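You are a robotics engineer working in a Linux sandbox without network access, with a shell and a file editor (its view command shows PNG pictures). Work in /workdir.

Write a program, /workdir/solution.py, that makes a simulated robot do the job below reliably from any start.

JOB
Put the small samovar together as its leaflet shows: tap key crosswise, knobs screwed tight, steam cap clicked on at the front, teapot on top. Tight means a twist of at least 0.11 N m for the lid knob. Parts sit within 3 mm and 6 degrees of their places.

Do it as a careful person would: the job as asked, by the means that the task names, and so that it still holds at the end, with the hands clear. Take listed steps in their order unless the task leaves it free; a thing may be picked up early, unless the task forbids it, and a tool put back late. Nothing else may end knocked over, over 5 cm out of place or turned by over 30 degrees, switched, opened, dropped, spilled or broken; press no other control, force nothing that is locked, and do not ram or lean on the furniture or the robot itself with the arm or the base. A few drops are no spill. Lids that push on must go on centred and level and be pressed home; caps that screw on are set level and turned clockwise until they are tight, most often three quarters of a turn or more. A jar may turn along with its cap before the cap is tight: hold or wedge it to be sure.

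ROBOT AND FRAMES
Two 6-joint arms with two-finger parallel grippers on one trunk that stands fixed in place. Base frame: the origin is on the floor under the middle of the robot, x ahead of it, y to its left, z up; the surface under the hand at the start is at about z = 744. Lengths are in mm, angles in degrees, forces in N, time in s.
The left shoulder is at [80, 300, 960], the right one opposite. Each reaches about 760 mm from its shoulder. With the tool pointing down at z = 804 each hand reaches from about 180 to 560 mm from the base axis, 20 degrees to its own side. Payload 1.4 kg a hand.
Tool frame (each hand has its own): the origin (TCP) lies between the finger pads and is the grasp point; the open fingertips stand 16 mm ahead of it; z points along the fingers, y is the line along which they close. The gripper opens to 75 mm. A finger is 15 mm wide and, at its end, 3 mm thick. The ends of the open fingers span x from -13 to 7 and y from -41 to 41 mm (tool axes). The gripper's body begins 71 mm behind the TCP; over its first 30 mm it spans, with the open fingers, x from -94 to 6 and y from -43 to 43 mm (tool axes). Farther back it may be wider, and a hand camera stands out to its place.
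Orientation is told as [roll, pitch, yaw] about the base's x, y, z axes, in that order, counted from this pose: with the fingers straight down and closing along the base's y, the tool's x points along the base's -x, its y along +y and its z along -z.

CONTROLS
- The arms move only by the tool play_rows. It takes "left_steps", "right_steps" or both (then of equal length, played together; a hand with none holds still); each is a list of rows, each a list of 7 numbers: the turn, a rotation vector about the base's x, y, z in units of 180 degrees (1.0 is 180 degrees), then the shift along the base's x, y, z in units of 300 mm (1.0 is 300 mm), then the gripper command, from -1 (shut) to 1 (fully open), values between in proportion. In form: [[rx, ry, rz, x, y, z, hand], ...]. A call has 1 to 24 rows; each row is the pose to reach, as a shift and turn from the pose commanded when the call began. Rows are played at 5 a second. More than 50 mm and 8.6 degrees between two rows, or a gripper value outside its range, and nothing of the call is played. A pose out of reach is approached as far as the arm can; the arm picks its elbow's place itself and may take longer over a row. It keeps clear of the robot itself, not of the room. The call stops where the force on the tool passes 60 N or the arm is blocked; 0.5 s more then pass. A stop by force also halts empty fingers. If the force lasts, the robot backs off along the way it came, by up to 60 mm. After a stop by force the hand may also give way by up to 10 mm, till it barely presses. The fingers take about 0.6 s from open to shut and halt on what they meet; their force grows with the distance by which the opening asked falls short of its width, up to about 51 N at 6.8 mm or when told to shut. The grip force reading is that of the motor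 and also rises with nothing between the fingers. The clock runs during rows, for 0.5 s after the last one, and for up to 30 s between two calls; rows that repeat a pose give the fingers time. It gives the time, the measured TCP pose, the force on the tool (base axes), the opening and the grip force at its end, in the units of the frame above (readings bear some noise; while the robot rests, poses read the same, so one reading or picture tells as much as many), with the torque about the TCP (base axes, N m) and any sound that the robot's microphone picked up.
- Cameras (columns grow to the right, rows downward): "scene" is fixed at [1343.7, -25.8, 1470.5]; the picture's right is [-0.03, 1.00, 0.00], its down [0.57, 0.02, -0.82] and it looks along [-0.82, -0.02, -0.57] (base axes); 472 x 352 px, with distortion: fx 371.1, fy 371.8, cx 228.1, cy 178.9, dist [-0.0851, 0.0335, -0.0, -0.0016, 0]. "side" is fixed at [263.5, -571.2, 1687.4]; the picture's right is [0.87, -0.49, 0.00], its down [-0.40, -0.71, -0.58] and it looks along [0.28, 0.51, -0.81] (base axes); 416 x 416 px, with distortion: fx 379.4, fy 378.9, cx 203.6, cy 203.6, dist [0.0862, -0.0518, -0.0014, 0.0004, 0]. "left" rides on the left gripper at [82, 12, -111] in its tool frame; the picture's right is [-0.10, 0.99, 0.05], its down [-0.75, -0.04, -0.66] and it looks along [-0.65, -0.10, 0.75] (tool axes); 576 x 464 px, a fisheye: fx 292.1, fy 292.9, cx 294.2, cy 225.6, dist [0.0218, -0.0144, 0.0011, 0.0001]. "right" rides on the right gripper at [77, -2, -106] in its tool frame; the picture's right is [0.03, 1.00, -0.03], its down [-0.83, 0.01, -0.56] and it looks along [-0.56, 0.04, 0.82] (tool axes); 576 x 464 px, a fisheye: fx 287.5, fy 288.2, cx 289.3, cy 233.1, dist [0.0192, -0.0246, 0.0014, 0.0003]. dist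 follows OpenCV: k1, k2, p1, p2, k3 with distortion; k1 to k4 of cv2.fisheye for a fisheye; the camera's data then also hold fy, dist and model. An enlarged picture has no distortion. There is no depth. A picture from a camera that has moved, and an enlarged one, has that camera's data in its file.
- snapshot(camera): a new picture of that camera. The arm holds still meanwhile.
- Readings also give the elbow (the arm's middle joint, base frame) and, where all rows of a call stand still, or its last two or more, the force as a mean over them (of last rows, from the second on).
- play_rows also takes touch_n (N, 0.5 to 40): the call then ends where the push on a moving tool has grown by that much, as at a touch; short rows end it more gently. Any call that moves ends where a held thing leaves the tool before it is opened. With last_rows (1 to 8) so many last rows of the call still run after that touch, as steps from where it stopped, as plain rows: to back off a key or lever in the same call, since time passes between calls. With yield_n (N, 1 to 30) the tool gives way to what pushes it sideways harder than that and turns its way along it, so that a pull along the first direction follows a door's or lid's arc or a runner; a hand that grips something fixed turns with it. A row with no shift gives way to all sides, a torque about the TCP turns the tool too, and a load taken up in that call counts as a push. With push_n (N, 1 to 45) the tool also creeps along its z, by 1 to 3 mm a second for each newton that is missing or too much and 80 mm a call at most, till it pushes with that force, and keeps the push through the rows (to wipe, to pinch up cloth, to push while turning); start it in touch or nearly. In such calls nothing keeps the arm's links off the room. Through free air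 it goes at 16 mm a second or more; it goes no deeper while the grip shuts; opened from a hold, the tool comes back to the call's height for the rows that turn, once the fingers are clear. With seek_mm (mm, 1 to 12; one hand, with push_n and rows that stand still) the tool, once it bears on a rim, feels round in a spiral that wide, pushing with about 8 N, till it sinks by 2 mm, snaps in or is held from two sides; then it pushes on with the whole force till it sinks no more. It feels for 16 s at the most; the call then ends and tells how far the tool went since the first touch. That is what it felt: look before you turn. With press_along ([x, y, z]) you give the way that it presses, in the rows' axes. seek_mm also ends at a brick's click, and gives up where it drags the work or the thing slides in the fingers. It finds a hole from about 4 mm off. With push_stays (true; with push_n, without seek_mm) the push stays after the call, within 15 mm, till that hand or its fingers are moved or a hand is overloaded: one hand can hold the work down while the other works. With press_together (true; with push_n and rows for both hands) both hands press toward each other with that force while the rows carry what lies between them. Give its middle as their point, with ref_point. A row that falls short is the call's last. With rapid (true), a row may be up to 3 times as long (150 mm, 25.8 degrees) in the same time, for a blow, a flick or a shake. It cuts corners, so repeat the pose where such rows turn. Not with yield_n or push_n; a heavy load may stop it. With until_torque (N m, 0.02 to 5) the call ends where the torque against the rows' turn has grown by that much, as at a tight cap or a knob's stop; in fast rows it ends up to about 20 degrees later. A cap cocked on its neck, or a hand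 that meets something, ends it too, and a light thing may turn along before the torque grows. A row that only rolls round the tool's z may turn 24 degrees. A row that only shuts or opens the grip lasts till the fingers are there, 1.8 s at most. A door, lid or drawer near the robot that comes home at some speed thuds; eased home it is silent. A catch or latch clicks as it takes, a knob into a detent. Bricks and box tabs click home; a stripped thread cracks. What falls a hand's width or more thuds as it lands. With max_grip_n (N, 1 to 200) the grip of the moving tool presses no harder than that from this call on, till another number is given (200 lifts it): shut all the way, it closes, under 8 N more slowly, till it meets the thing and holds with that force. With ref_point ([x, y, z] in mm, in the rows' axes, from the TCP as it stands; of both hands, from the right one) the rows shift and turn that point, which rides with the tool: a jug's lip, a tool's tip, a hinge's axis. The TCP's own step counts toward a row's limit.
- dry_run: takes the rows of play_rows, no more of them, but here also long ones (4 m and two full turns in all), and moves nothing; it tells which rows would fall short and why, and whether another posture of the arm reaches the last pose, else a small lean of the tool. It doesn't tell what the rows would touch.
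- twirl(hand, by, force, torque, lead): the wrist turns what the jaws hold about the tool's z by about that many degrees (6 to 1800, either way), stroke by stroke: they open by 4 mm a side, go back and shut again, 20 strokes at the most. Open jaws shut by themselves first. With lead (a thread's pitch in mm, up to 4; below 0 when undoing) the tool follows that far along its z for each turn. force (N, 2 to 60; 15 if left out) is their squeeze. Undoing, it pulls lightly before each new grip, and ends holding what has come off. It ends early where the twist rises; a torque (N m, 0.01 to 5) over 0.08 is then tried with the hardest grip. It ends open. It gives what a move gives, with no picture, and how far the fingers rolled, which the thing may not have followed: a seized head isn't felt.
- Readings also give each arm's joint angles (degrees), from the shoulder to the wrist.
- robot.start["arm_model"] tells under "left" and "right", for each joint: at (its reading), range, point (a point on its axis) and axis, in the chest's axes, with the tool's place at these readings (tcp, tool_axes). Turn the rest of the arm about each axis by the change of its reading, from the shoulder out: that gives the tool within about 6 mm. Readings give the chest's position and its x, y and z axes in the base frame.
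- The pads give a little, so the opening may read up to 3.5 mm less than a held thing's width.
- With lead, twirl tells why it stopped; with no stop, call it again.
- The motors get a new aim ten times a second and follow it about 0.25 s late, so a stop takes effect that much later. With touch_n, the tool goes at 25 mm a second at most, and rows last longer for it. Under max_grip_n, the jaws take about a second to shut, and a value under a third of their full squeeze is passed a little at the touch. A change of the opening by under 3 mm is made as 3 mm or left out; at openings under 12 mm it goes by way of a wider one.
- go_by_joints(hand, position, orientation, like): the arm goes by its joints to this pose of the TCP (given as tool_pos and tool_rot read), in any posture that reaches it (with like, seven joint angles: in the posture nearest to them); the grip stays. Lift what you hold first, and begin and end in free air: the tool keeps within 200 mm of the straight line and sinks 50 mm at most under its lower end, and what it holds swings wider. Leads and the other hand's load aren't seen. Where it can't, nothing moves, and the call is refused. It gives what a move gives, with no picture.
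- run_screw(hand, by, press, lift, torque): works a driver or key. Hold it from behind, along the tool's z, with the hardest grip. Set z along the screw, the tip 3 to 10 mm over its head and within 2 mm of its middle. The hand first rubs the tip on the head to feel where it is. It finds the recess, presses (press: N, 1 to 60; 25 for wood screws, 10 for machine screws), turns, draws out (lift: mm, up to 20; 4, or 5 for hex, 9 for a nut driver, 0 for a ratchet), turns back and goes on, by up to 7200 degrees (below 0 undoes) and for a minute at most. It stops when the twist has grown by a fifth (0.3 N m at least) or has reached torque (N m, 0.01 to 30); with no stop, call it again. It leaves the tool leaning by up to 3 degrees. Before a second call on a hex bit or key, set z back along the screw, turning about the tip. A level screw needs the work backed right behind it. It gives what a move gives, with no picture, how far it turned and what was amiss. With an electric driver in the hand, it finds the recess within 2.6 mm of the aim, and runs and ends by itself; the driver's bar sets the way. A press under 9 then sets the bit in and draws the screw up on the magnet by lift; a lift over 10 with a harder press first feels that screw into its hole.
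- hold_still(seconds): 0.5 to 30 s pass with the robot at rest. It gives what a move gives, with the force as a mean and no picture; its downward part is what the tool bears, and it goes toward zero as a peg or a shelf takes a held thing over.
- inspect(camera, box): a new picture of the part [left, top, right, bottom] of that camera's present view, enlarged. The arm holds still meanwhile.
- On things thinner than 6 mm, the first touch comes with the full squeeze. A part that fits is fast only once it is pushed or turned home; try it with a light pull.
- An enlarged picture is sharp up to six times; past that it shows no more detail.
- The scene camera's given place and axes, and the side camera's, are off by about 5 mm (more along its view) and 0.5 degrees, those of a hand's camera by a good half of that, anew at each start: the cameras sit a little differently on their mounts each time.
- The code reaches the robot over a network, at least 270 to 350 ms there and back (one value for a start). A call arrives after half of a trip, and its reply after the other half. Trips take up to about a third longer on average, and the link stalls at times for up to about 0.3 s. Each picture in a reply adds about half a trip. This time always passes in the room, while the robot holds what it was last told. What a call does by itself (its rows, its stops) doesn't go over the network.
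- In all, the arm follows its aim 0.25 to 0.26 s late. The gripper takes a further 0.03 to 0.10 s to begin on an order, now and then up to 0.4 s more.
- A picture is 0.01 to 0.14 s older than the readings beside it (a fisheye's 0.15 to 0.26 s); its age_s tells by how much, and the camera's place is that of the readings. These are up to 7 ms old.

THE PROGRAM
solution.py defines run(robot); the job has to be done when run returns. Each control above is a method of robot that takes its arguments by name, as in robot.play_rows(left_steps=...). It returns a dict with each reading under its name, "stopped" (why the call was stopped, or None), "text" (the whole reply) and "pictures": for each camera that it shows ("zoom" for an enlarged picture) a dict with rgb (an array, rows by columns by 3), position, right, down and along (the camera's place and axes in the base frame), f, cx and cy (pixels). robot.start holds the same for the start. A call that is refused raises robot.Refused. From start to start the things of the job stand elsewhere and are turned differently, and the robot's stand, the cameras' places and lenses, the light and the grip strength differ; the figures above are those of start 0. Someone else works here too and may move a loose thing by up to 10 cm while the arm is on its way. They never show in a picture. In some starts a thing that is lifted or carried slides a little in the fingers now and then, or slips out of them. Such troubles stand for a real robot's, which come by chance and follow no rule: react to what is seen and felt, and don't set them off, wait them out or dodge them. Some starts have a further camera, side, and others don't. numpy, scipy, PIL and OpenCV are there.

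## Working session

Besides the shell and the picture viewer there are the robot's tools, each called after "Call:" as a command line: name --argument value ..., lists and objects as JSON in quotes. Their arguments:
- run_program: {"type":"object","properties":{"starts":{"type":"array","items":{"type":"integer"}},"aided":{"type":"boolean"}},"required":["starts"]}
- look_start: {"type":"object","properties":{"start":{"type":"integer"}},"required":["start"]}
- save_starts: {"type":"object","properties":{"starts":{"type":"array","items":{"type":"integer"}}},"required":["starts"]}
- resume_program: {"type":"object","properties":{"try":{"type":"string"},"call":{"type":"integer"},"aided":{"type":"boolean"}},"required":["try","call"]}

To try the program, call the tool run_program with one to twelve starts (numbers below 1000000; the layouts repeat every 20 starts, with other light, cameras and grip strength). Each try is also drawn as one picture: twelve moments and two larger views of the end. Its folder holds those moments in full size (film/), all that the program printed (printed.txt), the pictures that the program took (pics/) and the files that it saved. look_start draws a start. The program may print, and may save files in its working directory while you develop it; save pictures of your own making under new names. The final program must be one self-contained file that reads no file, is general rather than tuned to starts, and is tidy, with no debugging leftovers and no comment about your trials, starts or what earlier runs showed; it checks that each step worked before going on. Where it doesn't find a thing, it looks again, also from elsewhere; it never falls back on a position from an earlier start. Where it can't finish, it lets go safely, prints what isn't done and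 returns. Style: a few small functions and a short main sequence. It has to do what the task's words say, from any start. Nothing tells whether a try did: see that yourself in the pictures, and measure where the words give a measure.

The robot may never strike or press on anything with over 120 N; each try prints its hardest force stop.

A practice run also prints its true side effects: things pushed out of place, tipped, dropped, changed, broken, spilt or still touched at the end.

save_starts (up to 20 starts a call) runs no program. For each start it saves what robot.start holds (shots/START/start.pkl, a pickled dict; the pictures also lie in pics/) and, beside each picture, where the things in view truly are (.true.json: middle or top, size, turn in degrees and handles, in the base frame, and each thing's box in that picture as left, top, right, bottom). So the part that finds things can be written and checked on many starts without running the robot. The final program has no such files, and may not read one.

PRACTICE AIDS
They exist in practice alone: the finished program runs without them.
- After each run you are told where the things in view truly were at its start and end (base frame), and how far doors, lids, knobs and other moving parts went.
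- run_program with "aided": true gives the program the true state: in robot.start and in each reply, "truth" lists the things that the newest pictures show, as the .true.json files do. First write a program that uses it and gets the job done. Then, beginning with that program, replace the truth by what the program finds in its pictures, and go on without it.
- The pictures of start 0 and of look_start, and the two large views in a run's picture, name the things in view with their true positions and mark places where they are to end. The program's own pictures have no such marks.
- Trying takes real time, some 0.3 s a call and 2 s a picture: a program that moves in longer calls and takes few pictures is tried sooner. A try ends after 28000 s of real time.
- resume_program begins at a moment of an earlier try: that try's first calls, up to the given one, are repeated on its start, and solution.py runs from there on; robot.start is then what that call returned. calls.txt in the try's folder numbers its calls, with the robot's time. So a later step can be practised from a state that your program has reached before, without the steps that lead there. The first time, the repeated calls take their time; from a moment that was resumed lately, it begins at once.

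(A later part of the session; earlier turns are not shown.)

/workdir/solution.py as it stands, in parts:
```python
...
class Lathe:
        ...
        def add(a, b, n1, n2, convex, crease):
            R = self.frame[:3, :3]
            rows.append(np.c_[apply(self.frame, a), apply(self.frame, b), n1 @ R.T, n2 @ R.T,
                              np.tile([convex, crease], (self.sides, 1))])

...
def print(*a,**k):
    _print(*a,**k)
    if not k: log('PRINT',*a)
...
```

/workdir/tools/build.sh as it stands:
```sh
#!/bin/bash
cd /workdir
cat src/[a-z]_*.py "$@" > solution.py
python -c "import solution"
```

```bash
cd /workdir; for d in runs/057_start*; do echo $d $(grep ' time ' $d/trace.txt | tail -1); done; ls runs/056_start124; head -c 900 runs/056_start124/calls.txt; ls runs/056_start124/pics | wc -l
```

```text
runs/057_start124 494 time 1345.6 real 2673 cpu 76
runs/057_start125 582 time 1602.5 real 2963 cpu 75
runs/057_start130 896 time 2489.5 real 4658 cpu 139
runs/057_start132 734 time 1947.4 real 3546 cpu 103
runs/057_start136 794 time 2094.5 real 3757 cpu 108
runs/057_start137 956 time 2543.1 real 4347 cpu 152
runs/057_start138 760 time 2035.3 real 3848 cpu 119
runs/057_start139 855 time 2339.1 real 4021 cpu 122
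runs/057_start140 874 time 2343.9 real 4340 cpu 129
runs/057_start141 115 time 300.5 real 422 cpu 40
runs/057_start142 779 time 2091.4 real 3895 cpu 118
runs/057_start143 782 time 2021.8 real 3766 cpu 121
calls.txt
film
film.png
pics
printed.txt
solution.py
1 0.2 s snapshot
2 0.7 s inspect
3 1.4 s snapshot
4 1.9 s inspect
5 5.9 s play_rows
6 9.6 s play_rows
7 9.9 s inspect
8 11.3 s inspect
9 12.7 s inspect
10 14.0 s inspect
11 15.8 s inspect
12 16.6 s inspect
13 17.3 s inspect
14 17.8 s inspect
15 18.6 s inspect
16 19.7 s inspect
17 24.3 s inspect
18 32.6 s inspect
19 37.7 s play_rows
20 38.0 s inspect
21 41.8 s play_rows
22 42.2 s inspect
23 47.1 s play_rows
24 48.5 s play_rows
25 48.8 s inspect
26 50.9 s play_rows
27 54.7 s play_rows
28 55.0 s inspect
29 59.3 s play_rows
30 63.9 s play_rows
31 66.4 s play_rows
32 68.2 s play_rows
33 68.6 s inspect
34 71.5 s play_rows
35 71.9 s inspect
36 72.6 s inspect
37 73.7 s inspect
38 78.8 s play_rows
39 82.8 s play_rows
40 83.1 s inspect
41 83.7 s inspect
42 84.4 s inspect
43 88.5 s play_rows
44 92.3 s play_rows
45 96.2 s play_rows
46 100.0 s play_rows
47 103.9 s play_rows
48 107.8 s play_rows
49 11598
```

```bash
cd /workdir; cat src/a_geometry.py src/b_models.py
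```

```text
"""Puts the small samovar together in the order of its leaflet.

Every part is a simple solid model. Its outline is fitted to enlarged pictures of the hands' cameras, which tells where
the part lies from the fingers, whatever the motors read. Lengths are in mm, angles in degrees, poses are 4 x 4 matrices.
"""
import contextlib
import copy
import heapq
import itertools
import re
from functools import cached_property, lru_cache, partial, reduce

import cv2
import numpy as np
from scipy.spatial import ConvexHull
from scipy.spatial.transform import Rotation

UP = np.array([0.0, 0.0, 1.0])
HANDS = ("left", "right")
norm = np.linalg.norm


class Trouble(Exception):
    """A step has not worked."""


class OutOfReach(Trouble):
    """No hand can do a step where things stand now."""


# ---------------------------------------------------------------- poses

def rot(vector):
    return Rotation.from_rotvec(np.radians(vector)).as_matrix()


def rotvec(R):
    return np.degrees(Rotation.from_matrix(R[:3, :3]).as_rotvec())


def pose(R=np.eye(3), at=(0, 0, 0)):
    T = np.eye(4)
    T[:3, :3], T[:3, 3] = R, at
    return T


def shift(x=0.0, y=0.0, z=0.0):
    return pose(at=(x, y, z))


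def spin(angle):
    return pose(rot(angle * UP))


def about(point, vector):
    """The turn by a rotation vector about a point."""
    R = rot(vector)
    return pose(R, point - R @ point)


def inv(T):
    return pose(T[:3, :3].T, -T[:3, :3].T @ T[:3, 3])


def apply(T, points):
    return np.asarray(points, float) @ T[:3, :3].T + T[:3, 3]


def unit(v):
    return v / (norm(v, axis=-1, keepdims=True) + 1e-12)


def wrap(angle, period=360):
    return (angle + period / 2) % period - period / 2


def heading(v):
    return np.degrees(np.arctan2(v[1], v[0]))


def angle_between(a, b):
    return np.degrees(np.arctan2(norm(np.cross(a, b)), np.dot(a, b)))


def swing(a, b):
    """The least rotation that takes direction a to direction b."""
    return rot(unit(np.cross(a, b)) * angle_between(a, b))


def moved(T, step):
    """T shifted by step[:3] and turned about its own origin by step[3:], both in the outer axes."""
    return pose(rot(step[3:]) @ T[:3, :3], T[:3, 3] + step[:3])


def raised(T, height):
    return shift(z=height) @ T


def gap(A, B):
    """The step that moves pose A to pose B."""
    return np.r_[B[:3, 3] - A[:3, 3], rotvec(B[:3, :3] @ A[:3, :3].T)]


# ---------------------------------------------------------------- solids
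# A solid has a bounding ball, a signed distance and edges. An edge is a row of: its two ends, the normals of its two
# faces, whether it is convex and whether it is a crease.

class Lathe:
    """A profile of (radius, height), running anticlockwise, turned about an axis.

    Sharp corners show as lines. A third value in a corner overrules that: 1 for a line, 0 for smooth, None for unseen.
    """

    def __init__(self, profile, at=(0, 0, 0), axis=UP, sides=40):
        self.corners, self.sides = profile, sides
        self.profile = np.array([c[:2] for c in profile], float)
        self.frame = pose(swing(UP, unit(np.array(axis, float))), at)
        self.low, self.high = self.profile[:, 1].min(), self.profile[:, 1].max()
        self.centre = apply(self.frame, (self.low + self.high) / 2 * UP)
        self.radius = np.hypot(self.profile[:, 0].max(), (self.high - self.low) / 2)

    @cached_property
    def edges(self):
        def ring(radius, height, offset=0.0):
            a = (np.arange(self.sides) + offset) * 2 * np.pi / self.sides
            return np.c_[radius * np.cos(a), radius * np.sin(a), np.full(self.sides, height)]

        def add(a, b, n1, n2, convex, crease):
            R = self.frame[:3, :3]
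            rows.append(np.c_[apply(self.frame, a), apply(self.frame, b), n1 @ R.T, n2 @ R.T,
                              np.tile([convex, crease], (self.sides, 1))])

        rows, ahead = [], np.roll(self.profile, -1, 0)
        along = unit(ahead - self.profile)
        for i, corner in enumerate(self.corners):
            (r0, z0), (r1, z1) = along[i - 1], along[i]
            crease = corner[2] if len(corner) > 2 else r0 * r1 + z0 * z1 < 0.9
            if corner[0] > 0 and crease is not None:
                add(ring(*corner[:2]), ring(*corner[:2], 1), ring(z0, -r0, 0.5), ring(z1, -r1, 0.5),
                    r0 * z1 - z0 * r1 > -1e-6, crease)
            if z1 > 0.05:
                add(ring(*corner[:2]), ring(*ahead[i]), ring(z1, -r1, -0.5), ring(z1, -r1, 0.5), True, False)
        return np.vstack(rows)

    @cached_property
    def field(self):
        size = np.ceil([4 * (self.high - self.low) + 240, 4 * self.profile[:, 0].max() + 120]).astype(int)
        mask = np.zeros(size, np.uint8)
        cv2.fillPoly(mask, [np.round(64 * (self.profile - [0, self.low - 30])).astype(np.int32)], 1, shift=4)
        return (cv2.distanceTransform(1 - mask, cv2.DIST_L2, 5) - np.maximum(
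            cv2.distanceTransform(mask, cv2.DIST_L2, 5) - 1, 0)) / 4

    def distance(self, points):
        q = apply(inv(self.frame), points)
        row, column = 4 * (q[..., 2] - self.low + 30) + 0.5, 4 * np.hypot(q[..., 0], q[..., 1]) + 0.5
        i, k = np.clip(row, 0, self.field.shape[0] - 1), np.minimum(column, self.field.shape[1] - 1)
        return self.field[i.astype(int), k.astype(int)] + np.maximum(abs(row - i), column - k) / 4


class Hull:
    """The convex solid round some points."""

    def __init__(self, points):
        points = np.array(points, float)
        hull = ConvexHull(points)
        self.planes = np.unique(hull.equations.round(5), axis=0)
        self.centre = (points.min(0) + points.max(0)) / 2
        self.radius = norm(points - self.centre, axis=1).max()
        normal = hull.equations[:, :3]
        self.edges = np.array([
            np.r_[points[np.delete(hull.simplices[i], k)].ravel(), normal[i], normal[j], 1, normal[i] @ normal[j] < 0.9]
            for i, around in enumerate(hull.neighbors) for k, j in enumerate(around)
            if i < j and normal[i] @ normal[j] < 0.9999])

    def distance(self, points):
        return (points @ self.planes[:, :3].T + self.planes[:, 3]).max(-1)


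class Placed:
    """A solid at another pose."""

    def __init__(self, solid, T):
        self.solid, self.back, self.centre, self.radius = solid, inv(T), apply(T, solid.centre), solid.radius
        a, b, first, second, flags = np.split(solid.edges, [3, 6, 9, 12], axis=1)
        self.edges = np.c_[apply(T, a), apply(T, b), first @ T[:3, :3].T, second @ T[:3, :3].T, flags]

    def distance(self, points):
        return self.solid.distance(apply(self.back, points))


class Balls:
    """The room that some balls take up."""

    def __init__(self, points, radii):
        self.points, self.radii = points.reshape(-1, 3), np.resize(radii, points.size // 3)
        self.centre = (self.points.min(0) + self.points.max(0)) / 2
        self.radius = (norm(self.points - self.centre, axis=1) + self.radii).max()

    def distance(self, points, reach):
        return reduce(np.minimum, (norm(points - point, axis=1) - r for point, r in zip(self.points, self.radii)), reach)


def box(xs, ys, zs):
    return Hull(list(itertools.product(xs, ys, zs)))


def rod(a, b, radius, end_radius=None, ends=1):
    """A round bar from a to b; ends tells whether its ends show as lines."""
    length = norm(np.subtract(b, a))
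    profile = [(0, 0), (radius, 0, ends), (end_radius or radius, length, ends), (0, length)]
    return Lathe(profile, a, np.subtract(b, a), 24)


def tube(points):
    """A bent bar through points of (x, y, z, radius)."""
    return [rod(a[:3], b[:3], a[3], b[3], None) for a, b in zip(points, points[1:])]


class Shape:
    """A thing made of solids.

    Its marks are the solids that show how an otherwise round thing is turned. Its bulk only takes up room.
    """

    def __init__(self, *solids, marks=(), bulk=()):
        self.solids, self.plain, self.marked = [*solids, *marks, *bulk], solids, marks
        self.edges = np.vstack([s.edges for s in (*solids, *marks)])
        self.core = Shape(*solids, bulk=bulk) if marks else self
        self.marks = Shape(*marks, bulk=(*solids, *bulk)) if marks else None
        corners = np.vstack([self.edges[:, :3], self.edges[:, 3:6]])
        self.centre = (corners.min(0) + corners.max(0)) / 2
        self.corners = corners[ConvexHull(corners).vertices]
        self.radius = norm(self.corners - self.centre, axis=1).max()

    @cached_property
    def balls(self):
        """Rows of (x, y, z, radius) that fill the thing."""
        step = self.radius / 4.5
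        grid = self.centre + step * np.array(list(itertools.product(range(-5, 6), repeat=3)))
        depth = self.distance(grid)
        return np.c_[grid, 0.6 * step - np.maximum(depth, 0)][depth < 0.55 * step]

    @cached_property
    def skin(self):
        """Some points spread through the thing's material."""
        points = self.centre + self.radius * np.random.default_rng(0).uniform(-1, 1, (20000, 3))
        return points[self.distance(points) < 0][:80]

    def distance(self, points, reach=30.0):
        """The distance of each point from the thing, up to reach."""
        result = np.full(len(points), float(reach))
        for solid in self.solids:
            near = norm(points - solid.centre, axis=1) < solid.radius + reach
            if near.any():
                result[near] = np.minimum(result[near], solid.distance(points[near]))
        return result

    def hides(self, points, eye):
        """Which of the points the thing hides from the eye."""
        hidden = np.zeros(len(points), bool)
        way, length = unit(eye - points), norm(eye - points, axis=1)
        for solid in self.solids:
            middle = ((solid.centre - points) * way).sum(1)
            half = solid.radius ** 2 - ((solid.centre - points) ** 2).sum(1) + middle ** 2
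            half = np.sqrt(np.maximum(half, 0))
            first, last = np.maximum(middle - half, 0), np.minimum(middle + half, length)
            test = np.flatnonzero((last > first) & ~hidden)
            if len(test):
                steps = np.linspace(0, 1, int(np.clip(solid.radius, 12, 48))) ** 1.4
                depth = first[test, None] + (last - first)[test, None] * steps
                hidden[test] = solid.distance(points[test, None] + depth[..., None] * way[test, None]).min(1) < -0.4
        return hidden


# ---------------------------------------------------------------- models
# Each stands on z = 0 with its axis upright. The tap and the vent are at -y, the teapot's handle is at +x.

def band(z):
    return [(70.3, z - 2.4, 0), (71.3, z - 1.6, 1), (71.3, z, 1), (70.3, z + 0.8, 1)]


def dot(turn):
    way = rot(turn * UP)[:, 0]
    return Lathe([(0, -1), (5.7, 0, 1), (0, 0.3)], 38.6 * way + 29.9 * UP, way, 16)


BODY = Shape(
    Lathe([(0, 17.5), (45.2, 17.5, 0), (45.2, 17.7), (30.9, 25.4, 0), (26.9, 30.4, 1), (26.9, 43, 1), (45.1, 50.7, 0),
           (61.7, 65.4, 0), (69.7, 85.9, 0), *band(108), *band(137.5), (68.4, 146.8, 1), (70.3, 151.9), (63.4, 151.9),
           (63.4, 99, 0), (50, 84, 0), (0, 84)], sides=64),
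    Lathe([(0, 79), (19.15, 79, 0), (19.15, 195.9, 0), (17.2, 199), (15.9, 199, 1), (0, 199)]),
    marks=[box((-54, 54), (-54, 54), (11.7, 18.5)),
           Lathe([(0, 56.1), (8.7, 56.1), (8.7, 61.5, 0), (11.4, 61.5), (11.4, 85.6), (6.9, 85.6), (6.3, 84.4), (6.3, 62, 0),
                  (0, 62)], (0, -102, 0)),
           rod((0, -58, 72.8), (0, -88, 72.8), 5.8, ends=0), rod((0, -87, 72.8), (0, -94, 72.8), 6.75),
           rod((0, -110, 72.8), (0, -117.7, 72.8), 5.15),
           *tube([(0, -117.7, 72.8, 4.5), (0, -123.7, 71.2, 4.5), (0, -128.1, 66.8, 4.5), (0, -129.7, 60.8, 4.5)]),
           Lathe([(0, 49.3), (4.5, 49.3), (4.5, 60.8, 0), (0, 60.8)], (0, -129.7, 0), sides=24),
           *[rod((x, -24.9, 136), (x, 24.9, 136), 7.1) for x in (-98.2, 98.2)]])
KEY = Shape(
    Lathe([(0, 0), (4.2, 0), (5.9, 3.2, 0), (5.9, 19.9), (9.4, 19.9), (9.4, 23.1), (3.65, 23.1), (3.65, 27.9, 0), (0, 27.9)]),
    Hull([(side * x, y, z) for x, z in [(0, 23.9), (14.8, 37.4), (16.3, 41.7), (13.2, 52.4), (0, 57.6)]
          for side in (-1, 1) for y in (-3, 3)]))
LID = Shape(
    Lathe([(20, 10.9, 0), (62, 5, 0), (62, 0, 0), (65, 0), (65, 6, 0), (70.3, 6), (70.3, 8.95), (61, 10.9, 0), (48, 13.5, 0),
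           (33.5, 14.05, 1), (32.3, 13.95, 1), (24.4, 13.9, 0), (24.4, 30.85), (21.45, 30.85), (20, 29.45)], sides=64),
    marks=[*[Lathe([(0, 11), (2.8, 11, 0), (2.8, 21.6, 0), (2, 22.95), (0, 22.95)], (x, 0, 0), sides=20) for x in (-52.75, 52.75)],
           Lathe([(0, 12), (5.35, 12, 0), (5.35, 19.95, 0), (4.45, 20.85, 1), (2.9, 20.85, 1), (0, 20.85)], (0, -47.8, 0), sides=24)])
KNOB = Shape(Lathe([(0, 11), (3.3, 11, 0), (3.3, 1), (4.3, 0), (8.5, 0), (8.5, 12, 1), (11.5, 17, 0), (11.5, 31), (7, 35.1),
                    (3.9, 35.1, 0), (3.9, 35.9), (0, 35.9)]))
CAP = Shape(Lathe([(0, 0), (9.45, 0), (9.45, 14), (3.1, 18.95, 0), (0, 18.95)]))
CROWN = Shape(Lathe([(21.4, 0), (24.7, 0), (24.7, 16), (36.1, 28.8), (36.1, 37.95), (32.5, 37.95), (30.45, 35.85), (30.45, 31, 0),
                     (26.5, 31), (21.55, 17), (21.4, 15.85, 1)], sides=48))
POT = Shape(
    Lathe([(0, 0), (28.1, 0), (28.1, 8, 1), (27.5, 8.1, 0), (32.9, 12.6, 0), (36.8, 17.9, 0), (39, 23.6, 0),
           (39.3, 29.5, 0), (37.9, 35.3, 0), (34.6, 40.8, 0), (29.8, 45.6, 0), (23.5, 49.6, 1), (23.5, 59.6, 1),
           (22.6, 60.9, 0), (22, 60.9, 1), (19.35, 60.1, 1), (19.35, 48, None), (0, 48)], sides=48),
    marks=[*map(dot, range(0, 360, 36)),
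           *tube([(x, 0, z, 3.7) for x, z in [(29, 46), (48.5, 50.2), (57.8, 44.9), (58.4, 29.8), (47.9, 20.8), (33.7, 17.8)]]),
           *tube([(-34.5, 0, 22.2, 6.05), (-51.1, 0, 30.1, 4.9), (-54.8, 0, 42.3, 4.3), (-58.3, 0, 54.9, 3.5)])])
POT_LID = Shape(Lathe([(0, 0), (19.2, 0), (19.2, 7.2), (23.5, 7.2), (23.5, 9.2), (14, 13.6, 0), (5.6, 15.85, 1), (7.4, 23.8, 1),
                       (7.4, 27.2), (3.95, 30.3), (0, 30.3)]))
BOARD = Shape(box((-105, 105), (-135, 135), (0, 9)), *[box((99 * side, 105 * side), (-135, 135), (8, 12)) for side in (-1, 1)])
KEY_STAND = Shape(Lathe([(6.3, 8, 0), (16.4, 8, 0), (16.4, 30), (7.5, 30), (6.3, 28.8)], sides=32))


@lru_cache(None)
def fingers(opening):
    """The two fingers in the tool's frame."""
    cuts = [(15.5, 4.2, -7.4, 2.9, 0), (-14, 6.6, -31.65, 6.35, 0.5), (-28, 6.8, -47, 12, 3), (-52, 7, -88, 21.6, 8)]
    pieces = [Hull([(x, side * (opening / 2 + y), z) for z, front, back, thick, inset in pair
                    for x, y in ((front, 0), (front, thick), (back, thick), (back, inset))])
              for side in (-1, 1) for pair in zip(cuts, cuts[1:])]
    shape = Shape(*pieces, bulk=[box((-94, 7), (-opening / 2 - 21, opening / 2 + 21), (-66, -53))])
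    e = shape.edges
    shape.edges = e[((abs(e[:, 2] - e[:, 5]) > 1) | (e[:, 2] > 15.4)) & ((e[:, 6:9] * e[:, 9:12]).sum(1) < 0.95)]
    return shape
```

```bash
cd /workdir; cat src/c_vision.py
```

```text
# ---------------------------------------------------------------- pictures

class Lens:
    """A camera's data: turns points in the camera's axes into pixels."""

    def __init__(self, data):
        u, _, v = np.linalg.svd(np.array([data["right"], data["down"], data["along"]], float).T)
        self.pose = pose(u @ v, data["position"])
        self.focal = np.array([data["f"], data.get("fy", data["f"])])
        self.middle = np.array([data["cx"], data["cy"]])
        self.size = np.array(data["rgb"].shape[1::-1])
        self.model, self.dist = data.get("model"), data.get("dist")

    def pixels(self, points):
        if self.model == "fisheye":
            r = norm(points[..., :2], axis=-1, keepdims=True) + 1e-9
            angle = np.arctan2(r, points[..., 2:])
            flat = points[..., :2] / r * angle * np.polyval([*self.dist[3::-1], 1], np.minimum(angle, 1.5) ** 2)
        else:
            flat = points[..., :2] / np.maximum(points[..., 2:], 1e-3)
            if self.model == "radial":
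                r2 = np.minimum((flat ** 2).sum(-1, keepdims=True), 1)
                flat = flat * (1 + self.dist[0] * r2 + self.dist[1] * r2 ** 2)
        return flat * self.focal + self.middle


class Picture(Lens):
    """An enlarged picture. Its pose is the camera's in the frame in which things are fitted."""

    def __init__(self, data):
        super().__init__(data)
        self.rgb = data["rgb"]
        self.blockers, self.riders = [], 0
        self._fields = {}

    def project(self, points):
        return self.pixels(apply(inv(self.pose), points))

    def move(self, change):
        """Moves the camera, and with it the first blockers, which ride on its hand."""
        self.pose = change @ self.pose
        self.blockers = [(shape, change @ T if k < self.riders else T) for k, (shape, T) in enumerate(self.blockers)]

    def rays(self, pixels):
        flat = (np.asarray(pixels, float) - self.middle) / self.focal
        return unit(np.concatenate([flat, np.ones_like(flat[..., :1])], -1)) @ self.pose[:3, :3].T

    def scale(self, point):
        """Pixels to the millimetre at a point."""
        return self.focal[0] / max(apply(inv(self.pose), point)[2], 1)

    @cached_property
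    def brightness(self):
        return np.median(self.rgb.max(2)) + 1

    @cached_property
    def tones(self):
        return 20 * np.sqrt(self.rgb.astype(np.float32) + 12)

    @cached_property
    def smooth(self):
        return cv2.GaussianBlur(self.tones, (0, 0), 0.9)

    def field(self, step):
        """How clear an edge is at each pixel and which way it runs, as a doubled angle, in a picture step times smaller."""
        if step not in self._fields:
            small = cv2.GaussianBlur(self.tones, (0, 0), 0.5 + 0.6 * step)[::step, ::step]
            gx, gy = cv2.Sobel(small, -1, 1, 0) / 8, cv2.Sobel(small, -1, 0, 1) / 8
            xx, yy, xy = (cv2.GaussianBlur((a * b).sum(2), (0, 0), 0.6) for a, b in ((gx, gx), (gy, gy), (gx, gy)))
            around = cv2.dilate(xx + yy, np.ones((5, 5), np.uint8))
            self._fields[step] = np.dstack([xx - yy, 2 * xy]) / (0.6 * (xx + yy) + 0.4 * around + 12)[..., None]
        return self._fields[step]


def outline(picture, shape, T, count=300):
    """About count evenly spread points on the lines of a shape that show in a picture, and the lines' directions."""
    eye = apply(inv(T), picture.pose[:3, 3])
    e = shape.edges
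    view = eye - (e[:, :3] + e[:, 3:6]) / 2
    faces = ((e[:, 6:9] * view).sum(1) > 0).astype(int) + ((e[:, 9:12] * view).sum(1) > 0)
    rows = np.flatnonzero(np.where(faces == 2, e[:, 13], (faces == 1) * e[:, 12]))
    ends = picture.project(apply(T, e[rows, :6].reshape(-1, 2, 3)))
    length = norm(np.diff(np.clip(ends, -20, picture.size + 20), axis=1)[:, 0], axis=1)
    length *= ((ends.max(1) > 0) & (ends.min(1) < picture.size)).all(1)
    total = np.cumsum(length)
    if not len(total) or total[-1] < 10:
        return np.zeros((0, 3)), np.zeros((0, 3))
    marks = np.arange(0.5, total[-1], max(total[-1] / count / 1.5, 2.0))
    k = np.searchsorted(total, marks)
    a, b = e[rows[k], :3], e[rows[k], 3:6]
    points = b + (a - b) * ((total[k] - marks) / length[k])[:, None]
    pixels = picture.project(apply(T, points))
    keep = ((pixels > 3) & (pixels < picture.size - 4)).all(1)
    for other, place in [(shape, T), *picture.blockers]:
        if keep.any():
            keep[keep] = ~other.hides(apply(inv(place) @ T, points[keep]), apply(inv(place), picture.pose[:3, 3]))
    return points[keep], unit(b - a)[keep]


def normals(picture, T, points, ways):
    """Where outline points lie in a picture, and the outline's normals there."""
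    pixels = picture.project(apply(T, points))
    along = unit(picture.project(apply(T, points + 0.1 * ways)) - pixels)
    return pixels, along[:, ::-1] * [1, -1]


def edges_across(picture, pixels, across, reach):
    """The offsets along each normal, and at each offset how clear an edge peaks there and just where."""
    offsets = np.arange(-reach - 2, reach + 3)
    grid = (pixels[:, None] + offsets[:, None] * across[:, None]).astype(np.float32)
    along = (across[:, None, ::-1] * [1, -1]).astype(np.float32)
    strips = [cv2.remap(picture.smooth, grid + s * along, None, cv2.INTER_LINEAR, borderMode=cv2.BORDER_REPLICATE)
              for s in (-2, 0, 2)]
    strip = sum(strips) / 3
    slope = norm(strip[:, 2:] - strip[:, :-2], axis=2) / 2
    sideways = norm(strips[2] - strips[0], axis=2)[:, 2:-2] / 4
    before, peak, after = slope[:, :-2], slope[:, 1:-1], slope[:, 2:]
    clear = peak ** 2 / (peak ** 2 + 6 + 6 * sideways ** 2) * ((peak >= before) & (peak > after) & (peak > 1))
    return offsets[2:-2] + 0.5 * (after - before) / np.maximum(2 * peak - before - after, 1e-3) * (clear > 0), clear


def slopes(picture, T, points, pixels, across):
    """By how many pixels each part of a step would move the outline points along their normals."""
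    world = apply(T, points)
    slope = np.stack([((picture.project(world + 0.01 * e) - pixels) * across).sum(1) / 0.01 for e in np.eye(3)], 1)
    return np.c_[slope, np.radians(np.cross(world - T[:3, 3], slope))]


def trust_in(clear, off, width):
    return clear / (1 + (off / width) ** 2) ** 2


def pull(picture, T, points, ways, width):
    """For each outline point: how far off its likeliest edge lies, how far to trust that, and how a step would move it."""
    pixels, across = normals(picture, T, points, ways)
    offsets, clear = edges_across(picture, pixels, across, int(2.5 * width) + 1)
    likely = trust_in(clear, offsets, width)
    best = np.arange(len(points)), likely.argmax(1)
    return offsets[best], likely[best], slopes(picture, T, points, pixels, across)


class Fit:
    """A fitted pose, how well the outline matches (0 to 1), how many points it has and how closely they fix the pose."""

    def __init__(self, T, match=0.0, points=0, information=np.zeros((6, 6))):
        self.pose, self.match, self.points, self.information = T, match, points, information


def firmness(spread):
    return np.diag(1 / np.square(spread)) if np.ndim(spread) == 1 else np.linalg.inv(spread)


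def explore(pictures, shape, T, prior, spread, scatter):
    """The best of many quick fits that begin at poses round T, with outlines scattered by about so many pixels."""
    reach, stiffness, tables = int(6 * scatter) + 4, firmness(spread), []
    for picture in pictures:
        points, ways = outline(picture, shape, T, 320 // len(pictures))
        if len(points) > 5:
            pixels, across = normals(picture, T, points, ways)
            tables.append((*edges_across(picture, pixels, across, reach), slopes(picture, T, points, pixels, across)))
    if not tables:
        return T
    offsets, clear, slope = map(np.concatenate, zip(*tables))
    each, grid, squares = np.arange(len(slope)), np.arange(-reach, reach + 1), slope[:, :, None] * slope[:, None]
    steps = np.random.default_rng(0).multivariate_normal(np.zeros(6), np.linalg.inv(squares.mean(0) / scatter ** 2 + stiffness), 120)
    steps *= np.linspace(0, 1, len(steps))[:, None] ** 0.3
    for width in np.geomspace(0.7 * scatter + 0.6, 1.3, 3):
        likeliest = (clear[:, None] * np.float32(trust_in(1, grid - grid[:, None], width))).argmax(2)
        for _ in range(3):
            at = steps @ slope.T
            edge = each, likeliest[each, np.clip(np.round(at).astype(int) + reach, 0, 2 * reach)]
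            off, strain = offsets[edge] - at, gap(T, prior) - steps
            trust = trust_in(clear[edge], off, width)
            weight = trust / (2.5 * width) ** 2
            steps += np.linalg.solve(np.tensordot(weight, squares, 1) + stiffness, ((weight * off) @ slope + strain @ stiffness)[..., None])[..., 0]
    return moved(T, steps[(trust.mean(1) - 0.003 * (strain @ stiffness * strain).sum(1)).argmax()])


def refine(pictures, shape, T, prior, spread, widths=(4, 2.5, 1.5, 1.0), count=300):
    """Moves a pose till the shape's outline lies on the pictures' edges; spread tells how far prior may be off."""
    stiffness = firmness(spread)
    for width in widths:
        lines = [(p, *outline(p, shape, T, count)) for p in pictures]
        lines = [line for line in lines if len(line[1]) > 5]
        if not lines:
            return Fit(T)
        for _ in range(4):
            off, trust, slope = map(np.concatenate, zip(*(pull(p, T, points, ways, width) for p, points, ways in lines)))
            weighted = slope.T * trust / (2.5 * width) ** 2
            information = weighted @ slope
            T = moved(T, np.linalg.solve(information + stiffness, weighted @ off + stiffness @ gap(T, prior)))
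    return Fit(T, trust.mean(), len(trust), information)


def slide(picture, shape, T, reach, grain):
    """Slides a shape's outline over a picture by up to reach mm, in steps of about grain mm.

    Gives the score of every shift, and a function that tells which pixel the shape's centre has after a shift.
    """
    centre = apply(T, shape.centre)
    step = int(np.clip(round(grain * picture.scale(centre)), 1, 8))
    r = int(np.clip(reach * picture.scale(centre), step, picture.size.max()) / step)
    points, ways = outline(picture, shape, T, 110)
    scores = np.zeros((2 * r + 1, 2 * r + 1), np.float32)
    if len(points) > 12:
        pixels, across = normals(picture, T, points, ways)
        field = picture.field(step)
        first, second = (np.pad(field[..., k], r + 1) for k in (0, 1))
        for (u, v), (x, y) in zip(np.round(pixels / step).astype(int) + 1, across.astype(np.float32)):
            window = slice(v, v + 2 * r + 1), slice(u, u + 2 * r + 1)
            scores += first[window] * (x * x - y * y) + second[window] * (2 * x * y)
        scores /= len(points) + 8
    return scores, picture.project(centre) + step * (np.moveaxis(np.indices(scores.shape)[::-1], 0, -1) - r)


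def peaks(scores, count):
    """The places of the highest local maxima."""
    rows, columns = np.nonzero((scores >= cv2.dilate(scores, np.ones((5, 5), np.uint8))) & (scores > 0))
    order = np.argsort(-scores[rows, columns])[:count]
    return list(zip(rows[order], columns[order]))


def best_turn(picture, shape, T, turns):
    """Turns a pose about its own axis, within a range, till the shape's marks lie on the picture's edges."""
    def score(turn):
        points, ways = outline(picture, shape.marks, T @ spin(turn), 70)
        return pull(picture, T @ spin(turn), points, ways, 2.5)[1].sum() / (len(points) + 10) if len(points) else 0

    def merit(U):
        points, ways = outline(picture, shape.marks, U, 3000)
        favour = 1.25 if abs(gap(T, U)[5]) < 6 else 1
        return favour * (pull(picture, U, points, ways, 1.0)[1] - 0.15).sum() if len(points) else 0

    step = np.clip(np.degrees(4 / picture.scale(T[:3, 3]) / shape.radius), 0.8, 3)
    angles = np.arange(-turns, turns, step)
    tops = [T @ spin(angles[k]) for _, k in peaks(np.array([[score(a) for a in angles]], np.float32), 10 if turns > 30 else 4)]
    return max([refine([picture], shape, U, U, [2, 2, 2, 1, 1, 2], (2, 1.2)).pose for U in [T] + tops], key=merit)


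def candidates(picture, shape, guesses, reach, level):
    """Poses near the guessed ones at which the outline may lie, each with its guess, the likeliest first.

    With level, they keep the guesses' heights; else their distances from the camera.
    """
    found, eye = [], picture.pose[:3, 3]
    for T in guesses:
        scores, pixels = slide(picture, shape, T, reach, shape.radius / 40)
        line = apply(T, shape.centre) - eye
        for place in peaks(scores, 3):
            ray = picture.rays(pixels[place])
            turn = swing(line, ray)
            change = shift(*(ray * line[2] / ray[2] - line)) if level else pose(turn, eye - turn @ eye)
            found.append((scores[place], change @ T, change @ T if level else T))
    found.sort(key=lambda f: -f[0])
    return [(start, guess) for score, start, guess in found if score > 0.5 * found[0][0]]


def locate(pictures, shape, starts, spread, turns=0, merit=lambda fit: fit.match * fit.points / (fit.points + 10)):
    """The best fit of a shape from some candidates; spread gives how far a guess may be off."""
    fits = [(refine(pictures[:1], shape.core if turns > 30 else shape, start, guess, spread(guess), (5, 3, 2), 160), guess)
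            for start, guess in starts]
    if not fits:
        return Fit(np.eye(4))
    best, guess = max(fits, key=lambda f: merit(f[0]))
    scatter = np.clip(0.02 * shape.radius * pictures[0].scale(best.pose[:3, 3]), 1.5, 5)
    T = rough = explore(pictures[:1], shape.core if turns > 30 else shape, best.pose, guess, spread(guess), scatter)
    if shape.marks and turns:
        T = best_turn(pictures[0], shape, rough, turns)
        guess = guess @ spin(gap(rough, T)[5])
    T = explore(pictures, shape, T, guess, spread(guess), max(scatter / 2, 1.5))
    return refine(pictures, shape, T, guess, spread(guess), (1.5, 1.0), 400)


def fit_near(picture, shape, guesses, reach, spread, turns=0, grain=0.05):
    """The best fit of a shape within reach of any guessed pose; grain is the share by which its distance is varied."""
    line = apply(guesses[0], shape.centre) - picture.pose[:3, 3]
    count = int(0.7 * reach / (grain * norm(line)))
    guesses = [shift(*(grain * k * line)) @ T for T in guesses for k in range(-count, count + 1)]
    starts = candidates(picture, shape.core if turns > 30 else shape, guesses, reach, level=False)
    return locate([picture], shape, starts[:6], lambda _: spread, turns)


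def enlarge(robot, camera, lens, point, radius):
    """An enlarged picture of a ball, whose middle is given in the camera's axes."""
    sideways = unit(np.cross([0, 1, 0], point))
    rim = lens.pixels(point + radius * np.array([sideways, -sideways, *np.outer([1, -1], unit(np.cross(point, sideways)))]))
    half = np.clip((rim.max(0) - rim.min(0)) / 2, lens.size.min() / 14, lens.size.min() * 0.4)
    middle = np.clip((rim.max(0) + rim.min(0)) / 2, half, lens.size - half)
    corners = np.round(np.r_[middle - half, middle + half]).astype(int).tolist()
    return Picture(robot.inspect(camera=camera, box=corners)["pictures"]["zoom"])
```

```bash
cd /workdir; tools/build.sh; python - <<'E'
import ast,re,collections
s=open('solution.py').read(); t=ast.parse(s)
words=collections.Counter(re.findall(r'[A-Za-z_]\w*',s))
defs=set()
for n in ast.walk(t):
    if isinstance(n,(ast.FunctionDef,ast.ClassDef)): defs.add(n.name)
    if isinstance(n,ast.Attribute) and isinstance(n.ctx,ast.Store): defs.add(n.attr)
    if isinstance(n,ast.Name) and isinstance(n.ctx,ast.Store): defs.add(n.id)
print('once:',[d for d in defs if words[d]<2])
loads={n.attr for n in ast.walk(t) if isinstance(n,ast.Attribute) and isinstance(n.ctx,ast.Load)}
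print('attrs never read:',{n.attr for n in ast.walk(t) if isinstance(n,ast.Attribute) and isinstance(n.ctx,ast.Store)}-loads)
for f in ast.walk(t):
    if isinstance(f,ast.FunctionDef):
        used={n.id for n in ast.walk(f) if isinstance(n,ast.Name) and isinstance(n.ctx,ast.Load)}
        st={n.id for n in ast.walk(f) if isinstance(n,ast.Name) and isinstance(n.ctx,ast.Store)}|{a.arg for a in f.args.args}
        u=st-used-{'_','self'}
        if u: print(f.name,u)
print(max(map(len,s.split('\n'))), len(s.split('\n')))
E
grep -n "open(\|pickle\|truth\|import " solution.py; md5sum solution.py; rm -rf /tmp/src_064; cp -r src /tmp/src_064; cp solution.py /tmp/solution_064.py
```

```text
once: ['run']
attrs never read: set()
148 2173
6:import contextlib
7:import copy
8:import heapq
9:import itertools
10:import re
11:from functools import cached_property, lru_cache, partial, reduce
13:import cv2
14:import numpy as np
15:from scipy.spatial import ConvexHull
16:from scipy.spatial.transform import Rotation
5785f149f7f523c0b322b52eb1650040  solution.py
```

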